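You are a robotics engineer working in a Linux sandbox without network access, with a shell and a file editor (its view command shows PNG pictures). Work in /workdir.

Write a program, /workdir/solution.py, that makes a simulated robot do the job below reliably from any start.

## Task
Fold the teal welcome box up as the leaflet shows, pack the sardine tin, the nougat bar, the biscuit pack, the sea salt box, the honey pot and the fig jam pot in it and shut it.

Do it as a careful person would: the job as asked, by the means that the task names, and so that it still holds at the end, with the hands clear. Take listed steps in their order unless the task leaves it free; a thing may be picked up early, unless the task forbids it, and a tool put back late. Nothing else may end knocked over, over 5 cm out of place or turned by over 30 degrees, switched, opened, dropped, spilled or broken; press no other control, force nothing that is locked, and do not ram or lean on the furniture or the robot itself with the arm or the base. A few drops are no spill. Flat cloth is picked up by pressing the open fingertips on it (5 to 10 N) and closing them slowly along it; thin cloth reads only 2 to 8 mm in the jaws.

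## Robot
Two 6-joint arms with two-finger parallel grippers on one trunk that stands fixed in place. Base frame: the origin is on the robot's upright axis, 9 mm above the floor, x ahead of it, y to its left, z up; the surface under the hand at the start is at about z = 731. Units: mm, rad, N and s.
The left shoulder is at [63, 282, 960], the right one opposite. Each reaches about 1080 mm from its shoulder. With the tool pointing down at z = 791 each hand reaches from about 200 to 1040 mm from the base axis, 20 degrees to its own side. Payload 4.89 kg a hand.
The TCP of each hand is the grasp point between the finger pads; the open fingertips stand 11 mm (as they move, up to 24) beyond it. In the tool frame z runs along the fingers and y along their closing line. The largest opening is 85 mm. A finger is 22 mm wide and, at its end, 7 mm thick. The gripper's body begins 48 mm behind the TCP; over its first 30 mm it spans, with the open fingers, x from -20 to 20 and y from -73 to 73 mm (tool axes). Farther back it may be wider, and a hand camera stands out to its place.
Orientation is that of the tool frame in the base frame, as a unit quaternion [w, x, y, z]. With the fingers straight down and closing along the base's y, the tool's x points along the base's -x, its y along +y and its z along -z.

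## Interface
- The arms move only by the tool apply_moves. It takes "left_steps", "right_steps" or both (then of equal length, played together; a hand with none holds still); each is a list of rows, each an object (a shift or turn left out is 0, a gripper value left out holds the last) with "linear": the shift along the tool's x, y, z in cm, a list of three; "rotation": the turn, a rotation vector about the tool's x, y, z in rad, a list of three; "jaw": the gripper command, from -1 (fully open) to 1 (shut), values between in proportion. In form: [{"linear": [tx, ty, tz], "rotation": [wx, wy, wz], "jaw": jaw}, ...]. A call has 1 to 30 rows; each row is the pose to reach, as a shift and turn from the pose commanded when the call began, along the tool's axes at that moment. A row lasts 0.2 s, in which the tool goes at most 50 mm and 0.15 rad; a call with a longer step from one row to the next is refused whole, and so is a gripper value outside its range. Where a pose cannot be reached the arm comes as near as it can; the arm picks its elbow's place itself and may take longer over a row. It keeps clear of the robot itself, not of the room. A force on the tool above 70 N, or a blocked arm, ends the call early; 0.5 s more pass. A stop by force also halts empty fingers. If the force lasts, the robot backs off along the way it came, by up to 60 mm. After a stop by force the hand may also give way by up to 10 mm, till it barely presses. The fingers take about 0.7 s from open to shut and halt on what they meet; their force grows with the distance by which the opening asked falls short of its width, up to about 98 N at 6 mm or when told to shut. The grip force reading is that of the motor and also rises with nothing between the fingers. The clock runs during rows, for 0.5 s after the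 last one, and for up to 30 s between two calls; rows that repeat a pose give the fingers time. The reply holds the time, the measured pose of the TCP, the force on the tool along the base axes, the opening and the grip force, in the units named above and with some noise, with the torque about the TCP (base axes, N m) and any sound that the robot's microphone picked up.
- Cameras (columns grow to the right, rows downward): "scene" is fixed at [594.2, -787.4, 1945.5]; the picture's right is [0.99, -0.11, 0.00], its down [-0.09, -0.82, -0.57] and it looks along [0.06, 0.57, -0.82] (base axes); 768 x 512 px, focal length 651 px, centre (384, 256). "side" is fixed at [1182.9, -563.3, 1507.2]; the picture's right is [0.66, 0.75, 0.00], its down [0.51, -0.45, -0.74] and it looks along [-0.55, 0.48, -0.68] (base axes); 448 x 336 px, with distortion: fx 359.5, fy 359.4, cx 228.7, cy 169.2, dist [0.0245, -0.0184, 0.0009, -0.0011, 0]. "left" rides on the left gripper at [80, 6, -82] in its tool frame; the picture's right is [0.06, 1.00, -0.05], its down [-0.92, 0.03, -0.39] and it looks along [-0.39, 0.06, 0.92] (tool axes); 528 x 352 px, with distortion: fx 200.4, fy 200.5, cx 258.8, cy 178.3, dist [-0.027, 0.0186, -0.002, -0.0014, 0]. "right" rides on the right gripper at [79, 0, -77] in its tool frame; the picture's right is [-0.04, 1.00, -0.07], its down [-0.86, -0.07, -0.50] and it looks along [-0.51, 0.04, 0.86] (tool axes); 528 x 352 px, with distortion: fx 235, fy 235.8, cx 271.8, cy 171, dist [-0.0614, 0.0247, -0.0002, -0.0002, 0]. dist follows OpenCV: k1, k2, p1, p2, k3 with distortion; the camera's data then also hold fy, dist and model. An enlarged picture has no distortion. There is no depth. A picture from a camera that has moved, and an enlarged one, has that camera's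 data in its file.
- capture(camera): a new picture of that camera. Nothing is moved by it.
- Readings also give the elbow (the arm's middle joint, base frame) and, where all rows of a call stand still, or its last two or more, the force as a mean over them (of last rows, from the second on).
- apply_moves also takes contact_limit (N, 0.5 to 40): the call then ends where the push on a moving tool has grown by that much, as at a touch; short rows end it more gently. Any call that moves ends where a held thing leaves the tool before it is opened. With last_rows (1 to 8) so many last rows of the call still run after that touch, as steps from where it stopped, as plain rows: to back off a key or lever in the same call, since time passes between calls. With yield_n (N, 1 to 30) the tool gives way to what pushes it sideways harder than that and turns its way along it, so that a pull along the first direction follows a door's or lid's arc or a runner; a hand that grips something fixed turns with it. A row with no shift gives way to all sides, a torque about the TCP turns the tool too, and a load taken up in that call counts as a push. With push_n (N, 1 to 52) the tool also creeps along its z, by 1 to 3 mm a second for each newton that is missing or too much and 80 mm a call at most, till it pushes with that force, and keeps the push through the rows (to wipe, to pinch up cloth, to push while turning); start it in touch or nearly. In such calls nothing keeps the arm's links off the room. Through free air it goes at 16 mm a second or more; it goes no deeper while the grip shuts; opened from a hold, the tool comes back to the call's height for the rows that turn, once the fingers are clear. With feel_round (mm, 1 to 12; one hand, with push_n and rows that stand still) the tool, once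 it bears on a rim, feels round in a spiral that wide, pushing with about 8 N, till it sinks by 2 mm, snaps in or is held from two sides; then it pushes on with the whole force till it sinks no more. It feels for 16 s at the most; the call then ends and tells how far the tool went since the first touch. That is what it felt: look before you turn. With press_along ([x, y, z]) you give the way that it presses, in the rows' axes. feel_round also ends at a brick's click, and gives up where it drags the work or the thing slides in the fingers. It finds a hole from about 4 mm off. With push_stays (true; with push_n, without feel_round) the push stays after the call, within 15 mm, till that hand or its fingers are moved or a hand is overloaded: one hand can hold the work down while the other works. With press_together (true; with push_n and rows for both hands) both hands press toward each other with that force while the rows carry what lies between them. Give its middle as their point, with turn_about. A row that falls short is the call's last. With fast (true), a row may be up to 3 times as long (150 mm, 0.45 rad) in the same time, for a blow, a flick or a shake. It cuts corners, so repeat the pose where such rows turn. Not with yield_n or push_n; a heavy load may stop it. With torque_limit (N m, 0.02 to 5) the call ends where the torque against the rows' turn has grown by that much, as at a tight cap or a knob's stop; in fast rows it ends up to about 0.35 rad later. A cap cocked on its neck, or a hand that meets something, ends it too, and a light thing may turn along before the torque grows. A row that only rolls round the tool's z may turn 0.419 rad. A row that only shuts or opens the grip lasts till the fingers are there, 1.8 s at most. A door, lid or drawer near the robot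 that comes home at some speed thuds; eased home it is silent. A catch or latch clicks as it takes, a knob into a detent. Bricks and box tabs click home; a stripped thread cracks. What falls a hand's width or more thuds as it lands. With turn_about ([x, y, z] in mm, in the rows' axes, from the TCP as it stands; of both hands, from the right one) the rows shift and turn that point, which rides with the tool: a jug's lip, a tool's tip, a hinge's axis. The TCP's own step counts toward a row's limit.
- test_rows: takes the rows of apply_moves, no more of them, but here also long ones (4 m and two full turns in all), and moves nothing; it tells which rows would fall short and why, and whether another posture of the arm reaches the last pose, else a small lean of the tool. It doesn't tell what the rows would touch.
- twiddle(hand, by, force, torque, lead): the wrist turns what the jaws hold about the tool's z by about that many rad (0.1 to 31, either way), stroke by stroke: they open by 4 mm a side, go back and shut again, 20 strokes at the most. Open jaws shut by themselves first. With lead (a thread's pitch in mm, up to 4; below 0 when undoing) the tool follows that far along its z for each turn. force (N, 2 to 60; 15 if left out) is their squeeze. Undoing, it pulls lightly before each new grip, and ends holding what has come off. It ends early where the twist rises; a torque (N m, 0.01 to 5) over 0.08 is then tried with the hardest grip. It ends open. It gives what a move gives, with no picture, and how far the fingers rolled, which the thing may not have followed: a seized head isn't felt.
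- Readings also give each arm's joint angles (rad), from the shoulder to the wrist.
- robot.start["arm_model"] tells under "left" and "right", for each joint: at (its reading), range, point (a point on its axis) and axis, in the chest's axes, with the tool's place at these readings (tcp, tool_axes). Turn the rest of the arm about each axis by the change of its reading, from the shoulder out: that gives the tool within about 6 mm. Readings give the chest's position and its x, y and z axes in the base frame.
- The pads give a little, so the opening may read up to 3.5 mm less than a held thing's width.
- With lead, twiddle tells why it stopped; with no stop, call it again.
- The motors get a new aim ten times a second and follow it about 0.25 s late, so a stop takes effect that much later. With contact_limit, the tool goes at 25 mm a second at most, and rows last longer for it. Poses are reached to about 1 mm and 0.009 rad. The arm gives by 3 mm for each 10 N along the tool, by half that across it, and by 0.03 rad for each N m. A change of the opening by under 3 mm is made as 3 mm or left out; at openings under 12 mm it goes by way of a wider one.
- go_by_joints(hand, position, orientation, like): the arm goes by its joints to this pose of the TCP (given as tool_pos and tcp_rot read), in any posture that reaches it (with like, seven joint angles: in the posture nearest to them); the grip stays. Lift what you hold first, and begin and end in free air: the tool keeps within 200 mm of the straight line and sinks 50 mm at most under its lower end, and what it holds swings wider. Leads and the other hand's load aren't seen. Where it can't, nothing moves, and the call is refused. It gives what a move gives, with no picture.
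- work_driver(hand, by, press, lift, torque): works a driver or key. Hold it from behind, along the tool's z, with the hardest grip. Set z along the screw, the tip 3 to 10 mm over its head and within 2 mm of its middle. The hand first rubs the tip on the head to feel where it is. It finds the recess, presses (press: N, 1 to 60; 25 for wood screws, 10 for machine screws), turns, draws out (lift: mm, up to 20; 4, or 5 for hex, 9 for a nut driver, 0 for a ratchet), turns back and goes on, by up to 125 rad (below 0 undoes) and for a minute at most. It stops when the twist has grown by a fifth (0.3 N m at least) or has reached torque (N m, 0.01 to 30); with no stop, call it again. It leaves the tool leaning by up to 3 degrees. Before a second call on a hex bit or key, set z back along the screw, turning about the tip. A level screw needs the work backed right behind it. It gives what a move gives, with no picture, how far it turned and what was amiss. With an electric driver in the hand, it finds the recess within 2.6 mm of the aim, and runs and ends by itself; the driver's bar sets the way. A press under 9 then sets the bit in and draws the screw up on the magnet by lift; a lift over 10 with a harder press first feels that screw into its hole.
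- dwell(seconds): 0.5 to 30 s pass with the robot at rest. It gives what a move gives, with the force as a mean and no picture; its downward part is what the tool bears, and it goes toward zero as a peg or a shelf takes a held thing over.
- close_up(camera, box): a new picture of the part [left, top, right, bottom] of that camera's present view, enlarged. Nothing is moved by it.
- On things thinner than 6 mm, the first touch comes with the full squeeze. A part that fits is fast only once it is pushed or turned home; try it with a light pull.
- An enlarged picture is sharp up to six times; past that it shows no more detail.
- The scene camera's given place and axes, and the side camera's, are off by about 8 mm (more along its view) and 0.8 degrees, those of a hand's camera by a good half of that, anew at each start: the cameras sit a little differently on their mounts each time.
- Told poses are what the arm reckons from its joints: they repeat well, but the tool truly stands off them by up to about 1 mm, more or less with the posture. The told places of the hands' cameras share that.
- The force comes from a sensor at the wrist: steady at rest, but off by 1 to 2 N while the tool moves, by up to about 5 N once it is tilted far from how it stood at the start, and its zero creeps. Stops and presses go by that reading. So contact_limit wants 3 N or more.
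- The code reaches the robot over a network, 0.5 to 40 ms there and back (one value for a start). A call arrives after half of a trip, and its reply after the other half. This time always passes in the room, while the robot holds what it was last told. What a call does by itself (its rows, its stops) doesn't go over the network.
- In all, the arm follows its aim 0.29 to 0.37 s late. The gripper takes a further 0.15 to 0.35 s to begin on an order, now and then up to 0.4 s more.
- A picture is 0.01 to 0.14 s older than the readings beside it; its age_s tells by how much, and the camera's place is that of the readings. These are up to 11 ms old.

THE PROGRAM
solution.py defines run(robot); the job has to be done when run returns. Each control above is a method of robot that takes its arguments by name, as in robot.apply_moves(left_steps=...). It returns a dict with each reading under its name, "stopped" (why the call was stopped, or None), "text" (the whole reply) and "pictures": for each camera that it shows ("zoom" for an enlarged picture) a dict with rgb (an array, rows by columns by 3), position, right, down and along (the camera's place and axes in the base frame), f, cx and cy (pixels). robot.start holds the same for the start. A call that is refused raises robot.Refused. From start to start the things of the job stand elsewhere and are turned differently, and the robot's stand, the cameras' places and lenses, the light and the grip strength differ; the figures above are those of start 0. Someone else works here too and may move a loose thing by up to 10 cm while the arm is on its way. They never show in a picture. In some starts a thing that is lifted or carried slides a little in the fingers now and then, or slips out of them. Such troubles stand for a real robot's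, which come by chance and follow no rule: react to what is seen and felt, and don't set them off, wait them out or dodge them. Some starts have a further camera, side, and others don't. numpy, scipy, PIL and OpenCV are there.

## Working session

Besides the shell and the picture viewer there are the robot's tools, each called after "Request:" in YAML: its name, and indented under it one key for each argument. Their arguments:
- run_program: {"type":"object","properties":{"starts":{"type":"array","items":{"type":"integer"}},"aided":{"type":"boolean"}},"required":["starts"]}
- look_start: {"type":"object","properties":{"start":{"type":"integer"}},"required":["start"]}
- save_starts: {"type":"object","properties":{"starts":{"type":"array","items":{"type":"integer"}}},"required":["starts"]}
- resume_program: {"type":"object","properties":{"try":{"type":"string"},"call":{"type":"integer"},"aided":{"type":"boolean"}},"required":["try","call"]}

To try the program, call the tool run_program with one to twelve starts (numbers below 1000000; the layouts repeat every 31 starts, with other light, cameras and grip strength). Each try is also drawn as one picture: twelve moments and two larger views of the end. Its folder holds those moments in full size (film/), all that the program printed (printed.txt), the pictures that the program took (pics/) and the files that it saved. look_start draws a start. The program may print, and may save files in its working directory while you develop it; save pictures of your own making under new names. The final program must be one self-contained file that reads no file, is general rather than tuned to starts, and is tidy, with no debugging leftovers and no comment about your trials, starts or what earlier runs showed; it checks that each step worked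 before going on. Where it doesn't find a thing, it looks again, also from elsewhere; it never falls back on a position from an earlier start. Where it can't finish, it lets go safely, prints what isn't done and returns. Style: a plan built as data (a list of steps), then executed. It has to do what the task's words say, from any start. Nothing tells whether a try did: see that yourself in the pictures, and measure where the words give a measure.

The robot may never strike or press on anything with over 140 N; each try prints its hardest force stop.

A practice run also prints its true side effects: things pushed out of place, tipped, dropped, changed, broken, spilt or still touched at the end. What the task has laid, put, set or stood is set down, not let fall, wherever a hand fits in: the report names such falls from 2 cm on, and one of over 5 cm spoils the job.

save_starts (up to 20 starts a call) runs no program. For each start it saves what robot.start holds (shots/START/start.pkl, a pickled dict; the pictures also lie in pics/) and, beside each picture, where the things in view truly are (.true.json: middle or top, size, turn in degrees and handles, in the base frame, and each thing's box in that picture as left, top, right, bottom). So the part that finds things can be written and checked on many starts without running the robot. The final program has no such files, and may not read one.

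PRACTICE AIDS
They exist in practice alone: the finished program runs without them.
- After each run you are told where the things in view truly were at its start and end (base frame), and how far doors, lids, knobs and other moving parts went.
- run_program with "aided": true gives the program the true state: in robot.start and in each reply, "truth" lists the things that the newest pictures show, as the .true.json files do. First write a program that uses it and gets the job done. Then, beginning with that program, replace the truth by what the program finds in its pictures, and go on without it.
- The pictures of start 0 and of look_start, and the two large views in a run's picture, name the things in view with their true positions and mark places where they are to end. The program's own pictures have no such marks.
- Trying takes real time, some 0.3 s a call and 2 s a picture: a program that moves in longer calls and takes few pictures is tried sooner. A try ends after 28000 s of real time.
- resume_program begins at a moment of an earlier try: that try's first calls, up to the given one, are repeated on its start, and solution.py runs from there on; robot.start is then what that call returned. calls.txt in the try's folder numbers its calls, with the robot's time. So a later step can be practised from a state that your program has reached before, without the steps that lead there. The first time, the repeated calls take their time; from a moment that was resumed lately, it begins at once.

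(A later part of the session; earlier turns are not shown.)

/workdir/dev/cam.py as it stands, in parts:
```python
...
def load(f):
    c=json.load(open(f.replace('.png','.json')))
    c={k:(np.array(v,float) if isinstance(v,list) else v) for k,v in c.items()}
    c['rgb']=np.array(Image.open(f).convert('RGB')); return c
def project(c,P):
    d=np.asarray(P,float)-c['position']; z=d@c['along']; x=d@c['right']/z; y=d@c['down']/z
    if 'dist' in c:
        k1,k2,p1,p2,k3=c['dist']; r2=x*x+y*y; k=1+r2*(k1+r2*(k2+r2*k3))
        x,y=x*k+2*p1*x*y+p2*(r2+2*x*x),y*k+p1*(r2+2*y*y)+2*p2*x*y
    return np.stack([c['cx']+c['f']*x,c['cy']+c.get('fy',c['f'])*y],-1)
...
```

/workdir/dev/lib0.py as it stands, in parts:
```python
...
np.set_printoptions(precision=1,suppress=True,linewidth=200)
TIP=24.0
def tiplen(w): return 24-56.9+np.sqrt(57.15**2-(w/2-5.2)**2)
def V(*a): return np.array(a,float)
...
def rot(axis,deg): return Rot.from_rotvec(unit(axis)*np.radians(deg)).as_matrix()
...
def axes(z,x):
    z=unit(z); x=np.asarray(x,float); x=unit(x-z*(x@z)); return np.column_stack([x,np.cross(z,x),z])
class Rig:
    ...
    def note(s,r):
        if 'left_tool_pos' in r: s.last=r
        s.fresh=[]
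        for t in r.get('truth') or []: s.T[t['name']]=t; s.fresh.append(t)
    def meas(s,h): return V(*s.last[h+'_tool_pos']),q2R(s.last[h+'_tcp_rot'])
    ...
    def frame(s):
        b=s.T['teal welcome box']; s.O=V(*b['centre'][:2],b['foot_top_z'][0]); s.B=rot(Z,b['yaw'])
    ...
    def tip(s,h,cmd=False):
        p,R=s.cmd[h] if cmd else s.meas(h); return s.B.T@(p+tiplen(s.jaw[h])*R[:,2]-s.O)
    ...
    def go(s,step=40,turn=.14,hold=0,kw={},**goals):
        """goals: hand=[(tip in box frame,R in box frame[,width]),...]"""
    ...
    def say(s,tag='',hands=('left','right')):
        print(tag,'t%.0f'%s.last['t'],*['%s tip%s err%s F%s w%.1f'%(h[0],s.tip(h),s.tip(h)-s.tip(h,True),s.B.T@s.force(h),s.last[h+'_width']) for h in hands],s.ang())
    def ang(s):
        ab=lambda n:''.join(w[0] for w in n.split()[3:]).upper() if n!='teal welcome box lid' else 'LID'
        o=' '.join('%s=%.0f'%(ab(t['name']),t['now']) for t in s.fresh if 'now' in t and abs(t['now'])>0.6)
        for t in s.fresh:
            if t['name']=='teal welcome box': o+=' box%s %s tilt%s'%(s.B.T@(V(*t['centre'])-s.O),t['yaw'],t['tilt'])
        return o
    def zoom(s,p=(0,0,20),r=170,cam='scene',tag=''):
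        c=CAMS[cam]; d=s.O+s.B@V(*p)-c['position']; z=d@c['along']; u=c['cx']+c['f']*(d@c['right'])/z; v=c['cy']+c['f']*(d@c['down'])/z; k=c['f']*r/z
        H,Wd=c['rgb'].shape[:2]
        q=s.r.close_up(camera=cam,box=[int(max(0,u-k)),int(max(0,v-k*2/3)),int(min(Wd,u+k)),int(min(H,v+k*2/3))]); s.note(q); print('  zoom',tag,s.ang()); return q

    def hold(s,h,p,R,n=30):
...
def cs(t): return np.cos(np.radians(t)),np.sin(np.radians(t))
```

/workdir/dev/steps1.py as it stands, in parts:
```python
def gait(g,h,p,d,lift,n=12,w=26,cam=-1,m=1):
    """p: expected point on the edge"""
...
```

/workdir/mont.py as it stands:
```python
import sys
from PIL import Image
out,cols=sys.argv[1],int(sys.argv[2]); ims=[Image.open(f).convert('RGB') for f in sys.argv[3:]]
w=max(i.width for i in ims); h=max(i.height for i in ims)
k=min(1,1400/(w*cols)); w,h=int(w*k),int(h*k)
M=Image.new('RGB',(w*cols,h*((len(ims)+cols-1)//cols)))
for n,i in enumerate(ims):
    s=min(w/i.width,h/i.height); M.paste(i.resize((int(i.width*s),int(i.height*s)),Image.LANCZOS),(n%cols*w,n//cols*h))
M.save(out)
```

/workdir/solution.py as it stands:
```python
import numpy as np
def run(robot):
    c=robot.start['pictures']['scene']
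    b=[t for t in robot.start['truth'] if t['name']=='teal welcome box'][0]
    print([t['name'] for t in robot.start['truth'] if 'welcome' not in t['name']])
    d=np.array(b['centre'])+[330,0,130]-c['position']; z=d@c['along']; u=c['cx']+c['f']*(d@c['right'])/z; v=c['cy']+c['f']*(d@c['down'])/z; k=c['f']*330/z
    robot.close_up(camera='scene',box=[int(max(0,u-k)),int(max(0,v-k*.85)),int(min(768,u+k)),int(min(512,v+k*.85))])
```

View /workdir/pics/a.png

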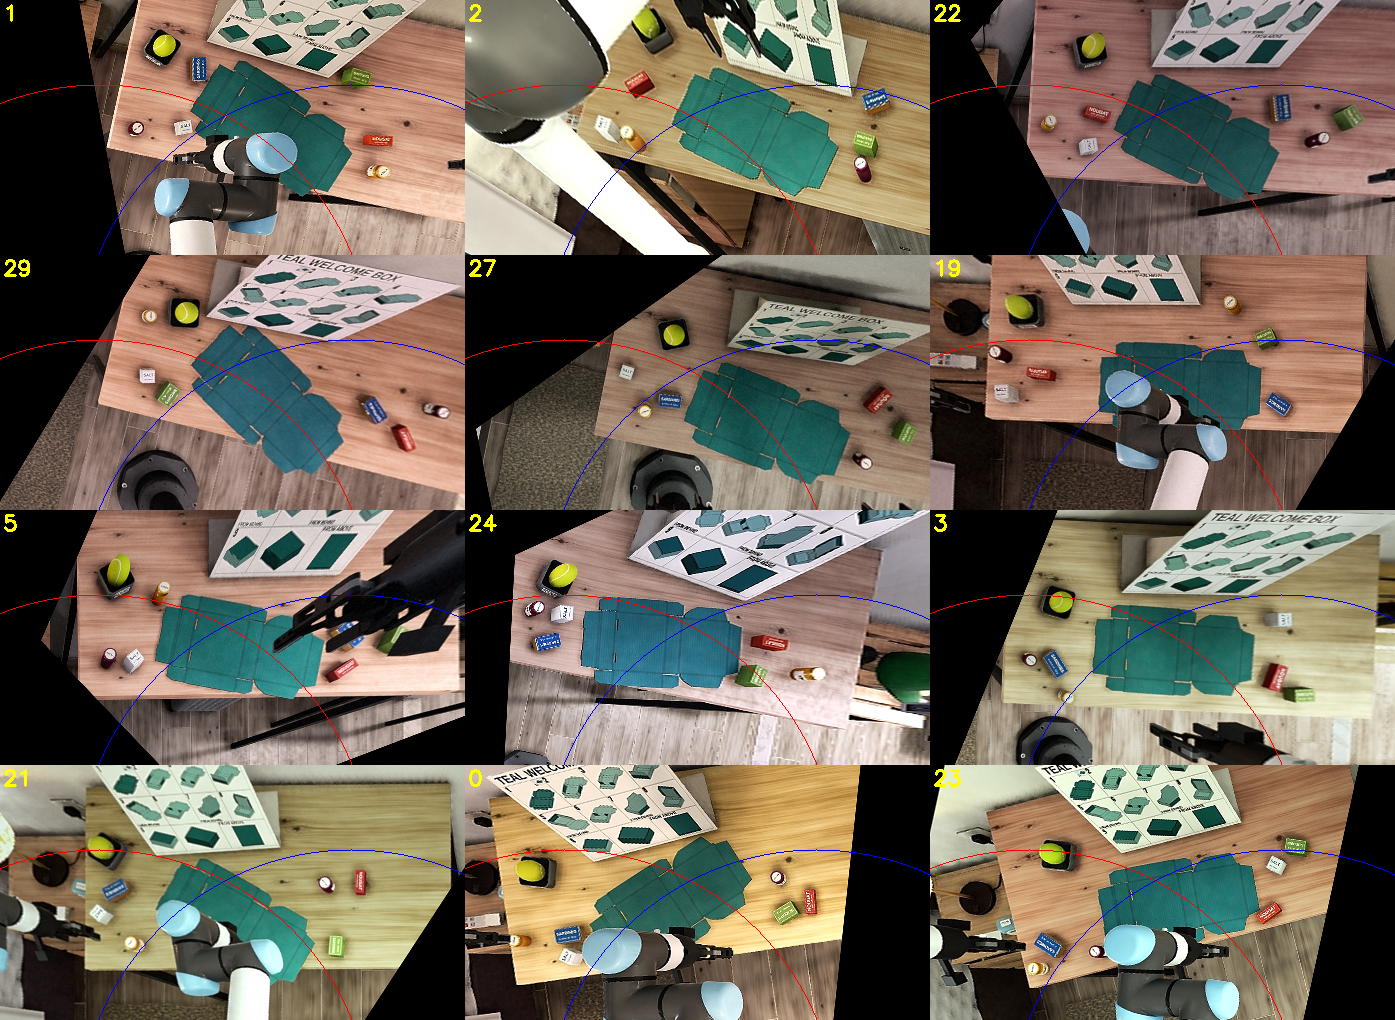

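```bash
cd /workdir
cat > dev/steps4.py <<'E'
def _finger():
    P=[]
    for a in np.arange(0,38,1.):
        c=7 if a<6 else 12.5
        P+=[(x,y,-a) for x in(-11,11) for y in np.linspace(-c,c,9)]+[(x,y,-a) for y in(-c,c) for x in np.linspace(-11,11,9)]
    return np.array(P)
FING=_finger()
def touch(o,u,v,n,poly,uv,R):
    P=FING@R.T+uv[0]*u+uv[1]*v; poly=np.float32(poly)
    k=[cv2.pointPolygonTest(poly,(float(p@u),float(p@v)),False)>=0 for p in P]
    return o+uv[0]*u+uv[1]*v+n*(1.5-(P[k]@n).min())
def back1(g):
    h='right'; H=[h]
    g.go(right=[((0,200,120),D),((0,356,100),D)])
    e,R=gait(g,h,(0,338.8,0),-Y,14,n=8,cam=1); L=e[1]-86.5; print('L',L)
    o=R.T@V(0,-11,14)
    def at(t,lam,dr=0): Q=rot(X,-lam)@R; c,s=cs(t); return (V(0,86.5+(L+dr)*c,(L+dr)*s)-Q@o,Q)
    g.go(right=[at(*p) for p in ((8,0,-2.5),(9,35,-2.5),(20,35,-3),(30,30,-3),(45,20,-3),(60,10,-3),(75,5,-3),(90,0,-3))],step=25); g.say('up',H)
    g.go(right=[at(*p) for p in ((75,5,-3),(60,10,-3),(45,20,-3),(30,30,-3),(28,35,40))],step=25); g.zoom((0,100,80),200)
def scoop(g):
    H=['right']
    def at(t,tilt,dep,w):
        lam=90-t+tilt; c,s=cs(t); r=252.3-dep
        return (V(0,86.5+r*c+1.5*s,1.5+r*s-1.5*c)-w/2*V(0,cs(lam)[0],-cs(lam)[1]),rot(X,-lam)@D,w)
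    g.go(right=[at(30,18,-40,85),at(30,18,15,85)]+[at(t,18,15,85) for t in (42,54,66)]+[at(70,0,20,85),at(76,0,45,60),at(82,0,55,20)]); g.say('in',H)
    g.go(right=[((0,96.7,197.5),D,12),((0,96.7,197.5),D,0)],hold=4); g.say('grip',H); print(g.last['right_grasp_force']); g.zoom((0,100,80),200)
def wing(g,sx,Ts,y=96.7):
    R=rot(X,45)@D; H=['left']; poly=[(0,140),(39,185),(39,275),(0,290)]
    def at(t,r=36,s=255):
        c,sn=cs(t); return (touch(V(sx*92,y,-86),V(sx*c,-sn,0),Z,V(sx*sn,c,0),poly,(r,s),R),R,0)
    p=at(-12)[0]
    g.go(left=[((sx*165,0,200),R),(p+sx*35*X,R),(p,R)])
    for t in (0,15,30,45,60,75,90): g.go(left=at(t)); g.say(t,H) if t%30==0 else 0
    for T in Ts: g.go(left=[at(t) for t in np.linspace(110,T,4)],step=15)
    g.say('crease'); g.zoom((0,100,150),150)
    g.go(left=[at(t) for t in np.linspace(T,60,6)]+[((sx*140,0,200),R)]); g.zoom((0,100,150),150)
E
cat > dev/e10.py <<'E'
def run(robot):
    global CAMS
    CAMS=pickle.load(open('/workdir/shots/13/start.pkl','rb'))['pictures']
    g=Rig(robot); g.note(robot.capture(camera='left')); g.frame(); g.jaw=dict(left=20,right=0); H=['left']; hy=-86
    g.go(left=((0,-75,70),D,0),hold=3)
    g.go(left=((0,-75,40),D),step=5)
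    g.go(left=((0,-75,90),D)); print(g.ang())
    g.go(right=(g.tip('right')+Z*130,g.B.T@g.cmd['right'][1])); g.cmd['right']=g.meas('right')
    g.go(right=((0,180,110),D))
    RH=rot(X,8)@axes(-Z,-Y)
    g.hold('left',(0,-50),RH,50)
    ear(g,'right',1,1,[162]*4); g.note(robot.capture(camera='right')); ear(g,'right',-1,1,[162]*4)
    back1(g); scoop(g)
    g.go(left=(g.tip('left')+Z*130,RH)); g.cmd['left']=g.meas('left'); g.zoom((0,50,80),200)
    g.go(left=((0,-80,200),rot(X,45)@D))
    wing(g,1,[165]*3); wing(g,-1,[165]*3)
E
cat dev/lib0.py dev/steps[0-4].py dev/e10.py > solution.py
```

```text
(no output)
```

Request:
resume_program:
  try: "031_start13"
  call: 98
  aided: true

```text
start 13: the program ran to its end; ended at 281 s after 64 calls; force stops 0; side effects: welcome box flap is still touched; picture: runs/034_start13/film.png
truly, at the start (base frame, mm): teal welcome box middle [711.0, 33.0, 740.0], turned -177.0 degrees; sardine tin middle [1054.0, -274.0, 750.0], turned 179.0 degrees; teal welcome box inside top [712.0, 31.0, 741.0], turned -177.0 degrees; nougat bar middle [750.0, 278.0, 749.0], turned 88.0 degrees; biscuit pack middle [780.0, -466.0, 753.0], turned 120.0 degrees; sea salt box middle [948.0, -241.0, 756.0], turned -77.0 degrees; honey pot middle [706.0, 401.0, 758.0], turned 107.0 degrees; fig jam pot middle [630.0, 349.0, 758.0], turned -138.0 degrees; teal welcome box inner wall middle [702.0, 199.0, 740.0], turned to -0.0 degrees (shut 90.0, open 0.0); teal welcome box wall top middle [704.0, 172.0, 740.0], turned to -0.0 degrees (shut 90.0, open 0.0); teal welcome box front wall middle [705.0, 144.0, 740.0], turned to -0.0 degrees (shut 90.0, open 0.0); teal welcome box right front ear middle [584.0, 139.0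, 740.0], turned to -0.0 degrees (shut 90.0, open 0.0); teal welcome box left front ear middle [826.0, 152.0, 740.0], turned to -0.0 degrees (shut 90.0, open 0.0); teal welcome box right side middle [590.0, 26.0, 740.0], turned to -0.0 degrees (shut 90.0, open 0.0); tennis ball middle [895.0, 422.0, 775.0], turned -29.0 degrees; teal welcome box left side middle [832.0, 40.0, 740.0], turned to 0.0 degrees (shut 90.0, open 0.0)
truly, at the end (base frame, mm): teal welcome box middle [708.0, 33.0, 740.0], turned -177.0 degrees; sardine tin middle [1054.0, -274.0, 750.0], turned 179.0 degrees; teal welcome box inside top [708.0, 31.0, 742.0], turned -177.0 degrees; nougat bar middle [750.0, 278.0, 749.0], turned 88.0 degrees; biscuit pack middle [780.0, -466.0, 753.0], turned 120.0 degrees; sea salt box middle [948.0, -241.0, 756.0], turned -77.0 degrees; honey pot middle [706.0, 401.0, 758.0], turned 107.0 degrees; fig jam pot middle [630.0, 349.0, 758.0], turned -138.0 degrees; teal welcome box lid flap middle [714.0, -66.0, 930.0], turned to 2.6 degrees (shut 90.0, open 0.0); teal welcome box lid middle [716.0, -86.0, 831.0], turned to 88.2 degrees (shut 90.0, open 0.0); teal welcome box left lid wing middle [826.0, -79.0, 834.0], turned to 0.0 degrees (shut 90.0, open 0.0); teal welcome box right lid wing middle [605.0, -92.0, 834.0], turned to -0.0 degrees (shut 90.0, open 0.0); teal welcome box left side middle [805.0, 38.0, 765.0], turned to 90.2 degrees (shut 90.0, open 0.0); teal welcome box left back ear middle [782.0, -46.0, 764.0], turned to 90.1 degrees (shut 90.0, open 0.0); teal welcome box right back ear middle [645.0, -57.0, 764.0], turned to 86.3 degrees (shut 90.0, open 0.0); teal welcome box back wall middle [715.0, -78.0, 745.0], turned to 13.2 degrees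 (shut 90.0, open 0.0)
truly, parts that move: teal welcome box inner wall turns from 90 (shut) to 0 (open) degrees: -0 at the start, -0 to 101.5 on the way, 89.1 at the end; teal welcome box wall top turns from 90 (shut) to 0 (open) degrees: -0 at the start, -0 to 90.1 on the way, 90 at the end; teal welcome box front wall turns from 90 (shut) to 0 (open) degrees: -0 at the start, -0 to 89.6 on the way, 89.4 at the end; teal welcome box right front ear turns from 90 (shut) to 0 (open) degrees: -0 at the start, -0 to 89.6 on the way, 89.6 at the end; teal welcome box left front ear turns from 90 (shut) to 0 (open) degrees: -0 at the start, -0 to 89.6 on the way, 89.6 at the end; teal welcome box right side turns from 90 (shut) to 0 (open) degrees: -0 at the start, -0 to 89.9 on the way, 89.8 at the end; teal welcome box left side turns from 90 (shut) to 0 (open) degrees: 0 at the start, 0 to 90.2 on the way, 90.2 at the end; teal welcome box back wall turns from 90 (shut) to 0 (open) degrees: 0 at the start, 0 to 78.5 on the way, 13.2 at the end
78 box[2.  0.9 2. ] -177.0 tilt0
  zoom  IW=89 FW=89 WT=90 LFE=90 RFE=90 LF=1 LS=90 RS=90 box[2.  0.9 2. ] -177.0 tilt0
in t234 r tip[ -0.9 105.5 200.1] err[-0.9 -0.1  2. ] F[-0.6  1.   3.7] w23.6 IW=89 LF=3 FW=89 WT=90 LFE=90 RFE=90 LS=90 RS=90 box[2.  0.9 2. ] -177.0 tilt0
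grip t241 r tip[ -1.2  96.5 199.1] err[-1.2 -0.2  1.6] F[0.3 0.5 3.2] w23.6 IW=89 LF=3 FW=89 WT=90 LFE=90 RFE=90 LS=90 RS=90 box[2.  0.9 2. ] -177.0 tilt0
57.8
  zoom  IW=89 LF=3 FW=89 WT=90 LS=90 RS=90 LID=88 LBE=90 box[2.  0.9 2. ] -177.0 tilt0
  zoom  LF=3 WT=90 IW=89 FW=89 LID=88 LS=90 RS=90 box[3.  0.8 2. ] -177.0 tilt0
0 t249 l tip[127.4 133.6 168.9] err[-0.6  0.4 -0.1] F[ 0.1  1.6 -0.2] w0.0 LF=3 LID=88 RBE=86 RS=90 LBE=90 BW=13 box[3.  0.8 2. ] -176.0 tilt0
30 t251 l tip[137.1 104.6 169.1] err[-0.4  1.1  0.1] F[ 0.8  1.4 -0.4] w0.0 LF=3 LID=88 RBE=86 RS=90 LBE=90 BW=13 box[3.  0.8 2. ] -176.0 tilt0
60 t253 l tip[123.7  74.4 169. ] err[-0.1  0.9  0. ] F[ 0.5  2.  -0.6] w0.0 LF=3 LID=88 RS=90 RBE=86 LBE=90 BW=13 box[3.  0.8 2. ] -176.0 tilt0
90 t254 l tip[104.5  61.  169.2] err[-0.   0.3  0.2] F[ 0.8  1.4 -0.3] w0.0 LF=3 LID=88 RS=90 RBE=86 LBE=90 WT=90 box[3.  0.8 2. ] -176.0 tilt0
crease t260 l tip[ 58.5  80.6 168.8] err[-0.5 -0.  -0.2] F[ 0.2  0.9 -0.6] w0.0 r tip[ -2.5  97.7 198. ] err[-2.5  1.   0.5] F[0.3 0.8 2.6] w23.6 LF=3 LID=88 RBE=86 RS=90 BW=13 LBE=90 box[3.  0.8 2. ] -176.0 tilt0
  zoom  LF=3 LID=88 RBE=86 RS=90 BW=13 LBE=90 box[3.  0.8 2. ] -176.0 tilt0
  zoom  LF=3 LID=88 RS=90 LBE=90 RBE=86 BW=13 box[3.  0.8 2. ] -176.0 tilt0
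0 t267 l tip[-128.6  133.   167.8] err[-0.6 -0.2 -1.2] F[ 0.4  1.7 -0.2] w0.0 LF=3 LID=88 LBE=90 LS=90 RBE=86 BW=13 box[3.  0.8 2. ] -176.0 tilt0
30 t269 l tip[-138.1  103.6  168.1] err[-0.6  0.1 -0.9] F[ 0.5  1.4 -0.4] w0.0 LF=3 LID=88 LBE=90 LS=90 RBE=86 BW=13 box[3.  0.8 2. ] -176.0 tilt0
60 t271 l tip[-124.    73.6  167.5] err[-0.2  0.1 -1.5] F[-0.   1.9 -0.2] w0.0 LF=3 LID=88 LS=90 LBE=90 RBE=86 BW=13 box[3.  0.8 2. ] -176.0 tilt0
90 t272 l tip[-105.    60.8  167.6] err[-0.5  0.1 -1.4] F[ 0.3  1.7 -0.3] w0.0 LF=3 LID=88 LS=90 LBE=90 RBE=86 WT=90 box[3.  0.8 2. ] -177.0 tilt0
crease t278 l tip[-59.7  80.8 168.4] err[-0.7  0.1 -0.6] F[ 0.2  1.4 -0.1] w0.0 r tip[ -2.2  97.8 198. ] err[-2.2  1.1  0.5] F[-0.5  0.2  1.9] w23.6 LF=3 LID=88 LBE=90 LS=90 BW=13 RBE=86 box[3.  0.8 2. ] -177.0 tilt0
  zoom  LF=3 LID=88 LBE=90 LS=90 BW=13 RBE=86 box[3.  0.8 2. ] -177.0 tilt0
  zoom  LF=3 LID=88 LS=90 LBE=90 RBE=86 BW=13 box[3.  0.8 2. ] -177.0 tilt0
```

```bash
cd /workdir; head -22 runs/034*/printed.txt; python3 mont.py pics/m0.png 2 $(ls runs/034*/pics/*zoom.png | head -4)
```

```text
   >> heard: click, click
WT=90 IW=89 FW=89 RFE=90 LS=90 RS=90 LBE=-31 box[0. 0. 2.] -177.0 tilt0
hold [ 2.3 -0.4 48.4] [ -0.2 -49.6   3.9]
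IW=89 RBE=155 FW=89 WT=90 RS=90 RFE=90 LS=90 box[2.  0.9 2. ] -177.0 tilt0
IW=89 FW=89 WT=90 RFE=90 RBE=86 LS=90 RS=90 box[2.  0.9 2. ] -177.0 tilt0
IW=89 LBE=162 FW=89 WT=90 LS=90 RS=90 RBE=86 box[2.  0.9 2. ] -177.0 tilt0
IW=89 FW=89 WT=90 LBE=90 LS=90 RS=90 RBE=86 box[2.  0.9 2. ] -177.0 tilt0
edge t216 r tip[ -0.  352.8   0.3] err[-0.9  4.6  1.3] F[ 0.1 10.2  2.3] w26.0 IW=89 FW=89 WT=90 LS=90 RS=90 LBE=90 box[2.  0.9 2. ] -177.0 tilt0
swap t219 r tip[ -0.2 351.8   7.6] err[ 0.1  2.7 -0.4] F[-0.7  4.2  1.1] w26.0 IW=89 FW=89 WT=90 LS=90 RS=90 LID=2 LBE=90 box[2.  0.9 2. ] -177.0 tilt0
L 253.88531013125225
up t224 r tip[ -1.3  98.4 237.7] err[-1.3  0.9  0.8] F[ 0.1  0.8 -0.5] w26.0 IW=89 LF=2 FW=89 WT=90 LS=90 RS=90 LID=15 BW=78 box[2.  0.9 2. ] -177.0 tilt0
  zoom  IW=89 FW=89 WT=90 LFE=90 RFE=90 LF=1 LS=90 RS=90 box[2.  0.9 2. ] -177.0 tilt0
in t234 r tip[ -0.9 105.5 200.1] err[-0.9 -0.1  2. ] F[-0.6  1.   3.7] w23.6 IW=89 LF=3 FW=89 WT=90 LFE=90 RFE=90 LS=90 RS=90 box[2.  0.9 2. ] -177.0 tilt0
grip t241 r tip[ -1.2  96.5 199.1] err[-1.2 -0.2  1.6] F[0.3 0.5 3.2] w23.6 IW=89 LF=3 FW=89 WT=90 LFE=90 RFE=90 LS=90 RS=90 box[2.  0.9 2. ] -177.0 tilt0
57.8
  zoom  IW=89 LF=3 FW=89 WT=90 LS=90 RS=90 LID=88 LBE=90 box[2.  0.9 2. ] -177.0 tilt0
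  zoom  LF=3 WT=90 IW=89 FW=89 LID=88 LS=90 RS=90 box[3.  0.8 2. ] -177.0 tilt0
0 t249 l tip[127.4 133.6 168.9] err[-0.6  0.4 -0.1] F[ 0.1  1.6 -0.2] w0.0 LF=3 LID=88 RBE=86 RS=90 LBE=90 BW=13 box[3.  0.8 2. ] -176.0 tilt0
30 t251 l tip[137.1 104.6 169.1] err[-0.4  1.1  0.1] F[ 0.8  1.4 -0.4] w0.0 LF=3 LID=88 RBE=86 RS=90 LBE=90 BW=13 box[3.  0.8 2. ] -176.0 tilt0
60 t253 l tip[123.7  74.4 169. ] err[-0.1  0.9  0. ] F[ 0.5  2.  -0.6] w0.0 LF=3 LID=88 RS=90 RBE=86 LBE=90 BW=13 box[3.  0.8 2. ] -176.0 tilt0
90 t254 l tip[104.5  61.  169.2] err[-0.   0.3  0.2] F[ 0.8  1.4 -0.3] w0.0 LF=3 LID=88 RS=90 RBE=86 LBE=90 WT=90 box[3.  0.8 2. ] -176.0 tilt0
crease t260 l tip[ 58.5  80.6 168.8] err[-0.5 -0.  -0.2] F[ 0.2  0.9 -0.6] w0.0 r tip[ -2.5  97.7 198. ] err[-2.5  1.   0.5] F[0.3 0.8 2.6] w23.6 LF=3 LID=88 RBE=86 RS=90 BW=13 LBE=90 box[3.  0.8 2. ] -176.0 tilt0
```

View /workdir/pics/m0.png

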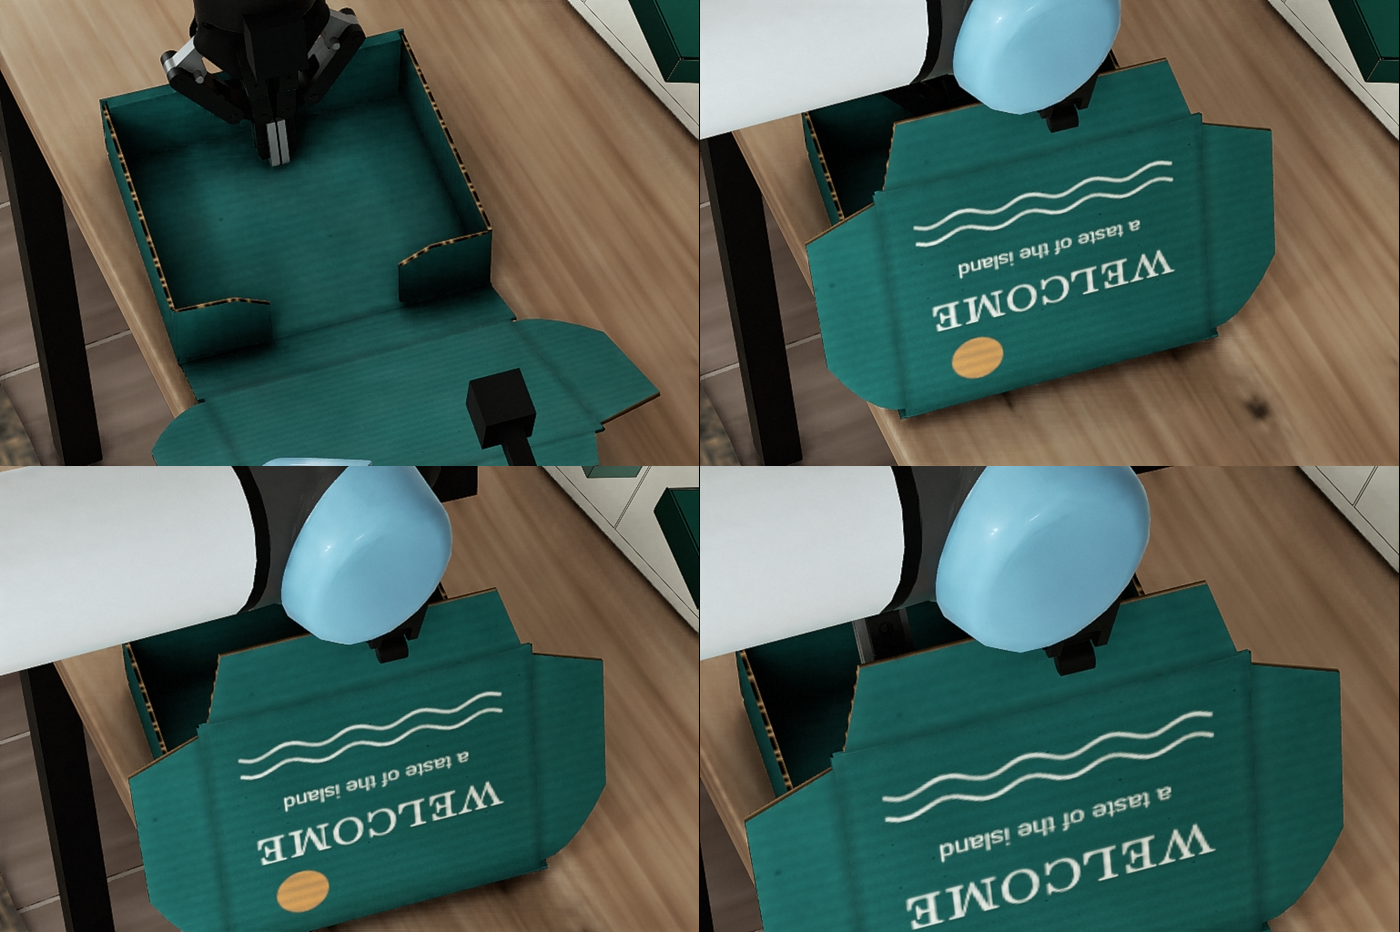

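```bash
cd /workdir; python3 - <<'E'
import sys,glob; sys.path.insert(0,'dev')
from cam import *
c=load(sorted(glob.glob('runs/034*/pics/*zoom.png'))[0]); a=np.radians(183); B=np.array([[np.cos(a),-np.sin(a),0],[np.sin(a),np.cos(a),0],[0,0,1]]); O=np.array([709,33,738])
k=700/768
print('ref',project(c,O+B@[-96.5,86.5,1.5])*k)
for b in(10,20,30,40,50):
    t=np.radians(b); print(b,project(c,O+B@[-96.5,86.5+49*np.cos(t),1.5+49*np.sin(t)])*k,project(c,O+B@[-131,86.5+188*np.cos(t),1.5+188*np.sin(t)])*k)
E
grep -n . runs/034*/calls.txt | sed -n 118,136p
```

```text
ref [496.31036881 266.23637058]
10 [523.1436653  318.24671987] [664.882109   464.20814496]
20 [522.42041593 306.89664708] [663.79900508 419.29772922]
30 [520.87666721 294.21042985] [658.81781683 367.65139819]
40 [518.5573886  280.59706149] [650.02560369 311.1994587 ]
50 [515.53584133 266.50350817] [637.71678852 252.21759388]
118:118 202.8 s apply_moves
119:119 204.3 s apply_moves
120:120 205.8 s apply_moves
121:121 208.4 s apply_moves
122:122 210.5 s apply_moves
123:123 214.0 s apply_moves
124:124 215.9 s apply_moves
125:125 218.9 s apply_moves
126:126 224.4 s apply_moves
127:127 228.1 s apply_moves
128:128 228.1 s close_up
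129:129 234.0 s apply_moves
130:130 240.7 s apply_moves
131:131 240.7 s close_up
132:132 242.2 s apply_moves
133:133 242.2 s close_up
134:134 245.3 s apply_moves
135:135 248.1 s apply_moves
136:136 249.0 s apply_moves
```

View /workdir/runs/034_start13/film.png

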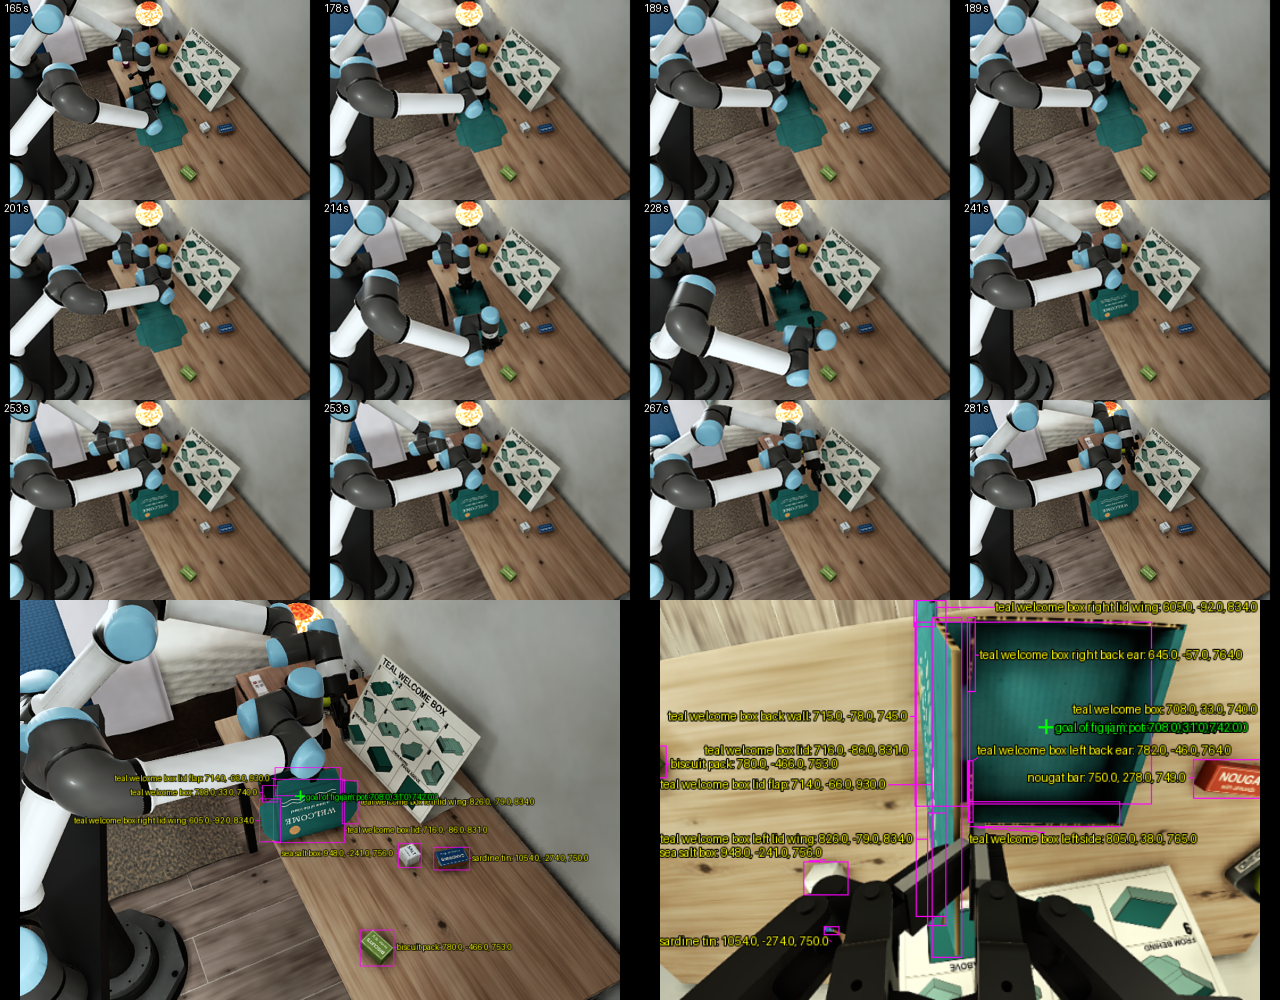

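```bash
cd /workdir; python3 - <<'E'
s=open('dev/steps4.py').read()
s=s.replace("g.go(right=[at(30,18,-40,85),at(30,18,15,85)]+[at(t,18,15,85) for t in (42,54,66)]+[at(70,0,20,85),at(76,0,45,60),at(82,0,55,20)]); g.say('in',H)",
"g.go(right=[at(35,-30,-70,85),at(40,-30,-12,85),at(26,-30,-12,85),at(12,-30,-12,85),at(12,-25,15,85)]+[at(t,k,15,85) for t,k in ((24,-15),(36,-5))]+[at(48,0,25,85),at(60,0,35,85),at(72,0,45,60),at(82,0,55,20)]); g.say('in',H)")
open('dev/steps4.py','w').write(s)
E
cat > dev/e10.py <<'E'
def run(robot):
    global CAMS
    CAMS=pickle.load(open('/workdir/shots/13/start.pkl','rb'))['pictures']
    g=Rig(robot); g.note(robot.capture(camera='left')); g.frame(); g.jaw=dict(left=0,right=26)
    RH=rot(X,8)@axes(-Z,-Y)
    scoop(g)
    g.go(left=(g.tip('left')+Z*130,RH)); g.cmd['left']=g.meas('left'); g.zoom((0,50,80),200)
    g.go(left=((0,-80,200),rot(X,45)@D))
    wing(g,1,[165]*3); wing(g,-1,[165]*3)
E
sed -i "s/abs(t\['now'\])>0.6)/abs(t['now'])>0.6 and ab(t['name']) not in HIDE)/; s/^TIP=24.0/TIP=24.0; HIDE=('IW','FW','WT','LFE','RFE','LS','RS')/" dev/lib0.py
cat dev/lib0.py dev/steps[0-4].py dev/e10.py > solution.py
```

```text
(no output)
```

Request:
resume_program:
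  try: "034_start13"
  call: 128
  aided: true

```text
start 13: the program ran to its end; ended at 280 s after 36 calls; force stops 0; side effects: welcome box lid is still touched; welcome box flap is still touched; picture: runs/035_start13/film.png
truly, at the start (base frame, mm): teal welcome box middle [711.0, 33.0, 740.0], turned -177.0 degrees; sardine tin middle [1054.0, -274.0, 750.0], turned 179.0 degrees; teal welcome box inside top [712.0, 31.0, 741.0], turned -177.0 degrees; nougat bar middle [750.0, 278.0, 749.0], turned 88.0 degrees; biscuit pack middle [780.0, -466.0, 753.0], turned 120.0 degrees; sea salt box middle [948.0, -241.0, 756.0], turned -77.0 degrees; honey pot middle [706.0, 401.0, 758.0], turned 107.0 degrees; fig jam pot middle [630.0, 349.0, 758.0], turned -138.0 degrees; teal welcome box inner wall middle [702.0, 199.0, 740.0], turned to -0.0 degrees (shut 90.0, open 0.0); teal welcome box wall top middle [704.0, 172.0, 740.0], turned to -0.0 degrees (shut 90.0, open 0.0); teal welcome box front wall middle [705.0, 144.0, 740.0], turned to -0.0 degrees (shut 90.0, open 0.0); teal welcome box right front ear middle [584.0, 139.0, 740.0], turned to -0.0 degrees (shut 90.0, open 0.0); teal welcome box left front ear middle [826.0, 152.0, 740.0], turned to -0.0 degrees (shut 90.0, open 0.0); teal welcome box right side middle [590.0, 26.0, 740.0], turned to -0.0 degrees (shut 90.0, open 0.0); tennis ball middle [895.0, 422.0, 775.0], turned -29.0 degrees; teal welcome box left side middle [832.0, 40.0, 740.0], turned to 0.0 degrees (shut 90.0, open 0.0)
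truly, at the end (base frame, mm): teal welcome box middle [710.0, 37.0, 740.0], turned -177.0 degrees; sardine tin middle [1054.0, -274.0, 750.0], turned 179.0 degrees; teal welcome box inside top [710.0, 35.0, 741.0], turned -177.0 degrees; nougat bar middle [750.0, 278.0, 749.0], turned 88.0 degrees; biscuit pack middle [780.0, -466.0, 753.0], turned 120.0 degrees; sea salt box middle [948.0, -241.0, 756.0], turned -77.0 degrees; honey pot middle [706.0, 401.0, 758.0], turned 107.0 degrees; fig jam pot middle [630.0, 349.0, 758.0], turned -138.0 degrees; teal welcome box lid flap middle [715.0, -62.0, 971.0], turned to 0.1 degrees (shut 90.0, open 0.0); teal welcome box lid middle [715.0, -62.0, 869.0], turned to 14.0 degrees (shut 90.0, open 0.0); teal welcome box right lid wing middle [622.0, -48.0, 872.0], turned to 89.6 degrees (shut 90.0, open 0.0); teal welcome box left lid wing middle [812.0, -39.0, 872.0], turned to 71.7 degrees (shut 90.0, open 0.0); teal welcome box left side middle [806.0, 41.0, 764.0], turned to 90.2 degrees (shut 90.0, open 0.0); teal welcome box back wall middle [715.0, -56.0, 764.0], turned to 75.9 degrees (shut 90.0, open 0.0); teal welcome box left back ear middle [783.0, -43.0, 764.0], turned to 89.8 degrees (shut 90.0, open 0.0); teal welcome box right back ear middle [645.0, -51.0, 764.0], turned to 88.7 degrees (shut 90.0, open 0.0)
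truly, parts that move: teal welcome box inner wall turns from 90 (shut) to 0 (open) degrees: -0 at the start, -0 to 101.5 on the way, 89.1 at the end; teal welcome box wall top turns from 90 (shut) to 0 (open) degrees: -0 at the start, -0 to 90.1 on the way, 90 at the end; teal welcome box front wall turns from 90 (shut) to 0 (open) degrees: -0 at the start, -0 to 89.6 on the way, 89.4 at the end; teal welcome box right front ear turns from 90 (shut) to 0 (open) degrees: -0 at the start, -0 to 89.6 on the way, 89.6 at the end; teal welcome box left front ear turns from 90 (shut) to 0 (open) degrees: -0 at the start, -0 to 89.6 on the way, 89.6 at the end; teal welcome box right side turns from 90 (shut) to 0 (open) degrees: -0 at the start, -0 to 89.9 on the way, 89.8 at the end; teal welcome box left side turns from 90 (shut) to 0 (open) degrees: 0 at the start, 0 to 90.2 on the way, 90.2 at the end; teal welcome box back wall turns from 90 (shut) to 0 (open) degrees: 0 at the start, 0 to 78.6 on the way, 75.9 at the end
in t237 r tip[ -0.8 104.8 197.4] err[-0.8 -0.7 -0.7] F[-0.3  2.2  0.1] w20.4 LF=1 LID=11 box[0. 0. 2.] -177.0 tilt0
grip t239 r tip[ -0.7  95.5 197.8] err[-0.7 -1.2  0.3] F[-2.9  1.8  2.3] w2.7 LID=11 box[0. 0. 2.] -177.0 tilt0
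62.9
  zoom  LID=11 box[0. 0. 2.] -177.0 tilt0
  zoom  LID=11 box[-0.1 -1.   2. ] -177.0 tilt0
0 t249 l tip[133.3 135.7 168.6] err[ 5.3  2.5 -0.4] F[15.6  4.   0.7] w0.0 RLW=2 LID=14 RBE=89 BW=76 LBE=90 box[-11.2  -3.4   4. ] -178.0 tilt1
30 t250 l tip[139.2 106.4 169.7] err[1.7 2.9 0.7] F[6.7 3.9 3. ] w0.0 RLW=19 LID=14 RBE=89 BW=76 LBE=90 box[-5.3 -4.7  2. ] -178.0 tilt0
60 t252 l tip[125.5  75.  168.2] err[ 1.7  1.5 -0.8] F[ 4.1  4.1 -0.3] w0.0 RLW=53 LID=14 RBE=89 BW=75 LBE=90 box[-4.3 -5.8  2. ] -178.0 tilt0
90 t254 l tip[106.2  62.4 168.6] err[ 1.7  1.7 -0.4] F[3.9 3.8 0.3] w0.0 RLW=83 LID=14 RBE=89 BW=76 LBE=90 box[-4.3 -5.8  2. ] -178.0 tilt0
crease t260 l tip[ 58.7  79.8 168.8] err[-0.4 -0.8 -0.2] F[ 1.3 -1.6 -0.6] w0.0 r tip[ -2.2  96.3 197. ] err[-2.2 -0.4 -0.5] F[-1.4  2.6  2. ] w2.7 RLW=163 LID=14 RBE=89 BW=76 LBE=90 box[-1.2 -3.9  2. ] -177.0 tilt0
  zoom  RLW=163 LID=14 RBE=89 BW=76 LBE=90 box[-1.2 -3.9  2. ] -177.0 tilt0
  zoom  LID=14 RLW=90 BW=76 LBE=90 RBE=89 box[-1.2 -3.9  2. ] -177.0 tilt0
0 t267 l tip[-132.7  132.5  167.6] err[-4.7 -0.7 -1.4] F[-22.9   3.9  -4.6] w0.0 LLW=4 LID=14 RLW=90 LBE=90 BW=75 RBE=89 box[10.7 -6.6  3. ] -176.0 tilt1
30 t268 l tip[-137.1  107.1  170.2] err[0.4 3.6 1.2] F[-1.9  5.7  1.3] w0.0 LLW=21 LID=15 RLW=90 LBE=90 BW=74 RBE=89 box[ 4.6 -7.3  2. ] -176.0 tilt0
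60 t270 l tip[-123.9   75.7  168.5] err[-0.1  2.2 -0.5] F[-3.9  3.8 -0.2] w0.0 LLW=58 LID=15 RLW=90 LBE=90 BW=74 RBE=89 box[ 3.6 -7.2  2. ] -176.0 tilt0
90 t272 l tip[-105.4   62.7  168.8] err[-0.9  2.  -0.2] F[-3.3  3.7  0.2] w0.0 LLW=87 LID=15 RLW=90 LBE=90 BW=74 RBE=89 box[ 2.6 -7.1  2. ] -176.0 tilt0
crease t278 l tip[-59.2  79.8 168.6] err[-0.1 -0.8 -0.4] F[-1.2 -0.4 -0.8] w0.0 r tip[ -1.2  95.8 197.1] err[-1.2 -0.9 -0.4] F[2.2 2.7 1.8] w2.7 LLW=164 LID=14 RLW=90 LBE=90 BW=75 RBE=89 box[-0.2 -4.   2. ] -177.0 tilt0
  zoom  LLW=164 LID=14 RLW=90 LBE=90 BW=75 RBE=89 box[-0.2 -4.   2. ] -177.0 tilt0
  zoom  LID=14 RLW=90 LLW=72 BW=76 LBE=90 RBE=89 box[-1.2 -3.9  2. ] -177.0 tilt0
```

```bash
cd /workdir; python3 mont.py pics/m0.png 2 $(ls runs/035*/pics/*zoom.png | tail -4); tail -22 runs/035*/calls.txt | tr '\n' ';'
```

```text
143 253.0 s apply_moves;144 253.9 s apply_moves;145 255.6 s apply_moves;146 257.7 s apply_moves;147 259.8 s apply_moves;148 259.8 s close_up;149 262.4 s apply_moves;150 262.4 s close_up;151 265.7 s apply_moves;152 266.6 s apply_moves;153 267.5 s apply_moves;154 268.4 s apply_moves;155 269.2 s apply_moves;156 270.1 s apply_moves;157 271.0 s apply_moves;158 271.9 s apply_moves;159 273.6 s apply_moves;160 275.7 s apply_moves;161 277.8 s apply_moves;162 277.8 s close_up;163 280.4 s apply_moves;164 280.4 s close_up;
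```

View /workdir/pics/m0.png

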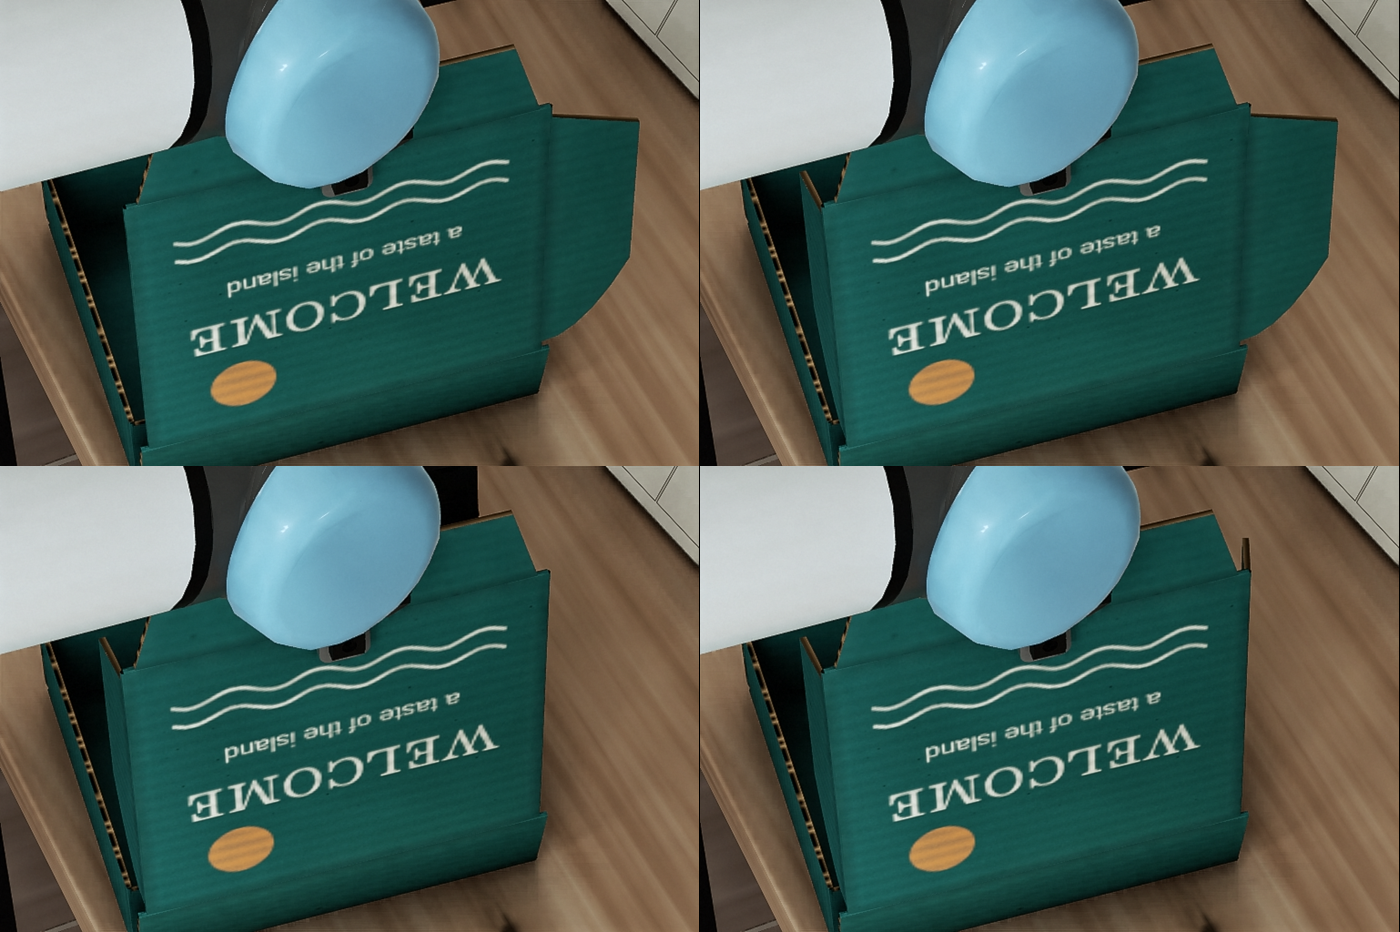

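```bash
cd /workdir; cat > dev/e10.py <<'E'
def run(robot):
    global CAMS
    CAMS=pickle.load(open('/workdir/shots/13/start.pkl','rb'))['pictures']
    g=Rig(robot); g.note(robot.capture(camera='right')); g.frame(); g.jaw=dict(left=0,right=0)
    R=rot(X,45)@D; H=['left']; poly=[(0,140),(39,185),(39,275),(0,290)]; y=g.tip('right')[1]
    for sx in (-1,1):
        def at(t,r=36,s=262):
            c,sn=cs(t); return (touch(V(sx*92,y,-86),V(sx*c,-sn,0),Z,V(sx*sn,c,0),poly,(r,s),R),R,0)
        g.go(left=[((sx*140,0,200),R),at(60)]); print(g.ang())
        for T,n,hold in ((165,1,0),(165,3,0),(165,1,15),(175,1,0),(175,3,0))[:5 if sx<0 else 2]:
            for i in range(n): g.go(left=[at(t) for t in np.linspace(95,T,5)],step=15,hold=hold)
            a=g.ang()
            g.go(left=[at(t) for t in np.linspace(T,60,6)],step=8); print(T,n,hold,a[:40],'->',g.ang()[:40])
        g.go(left=[((sx*140,0,200),R)])
E
cat dev/lib0.py dev/steps[0-4].py dev/e10.py > solution.py
```

```text
(no output)
```

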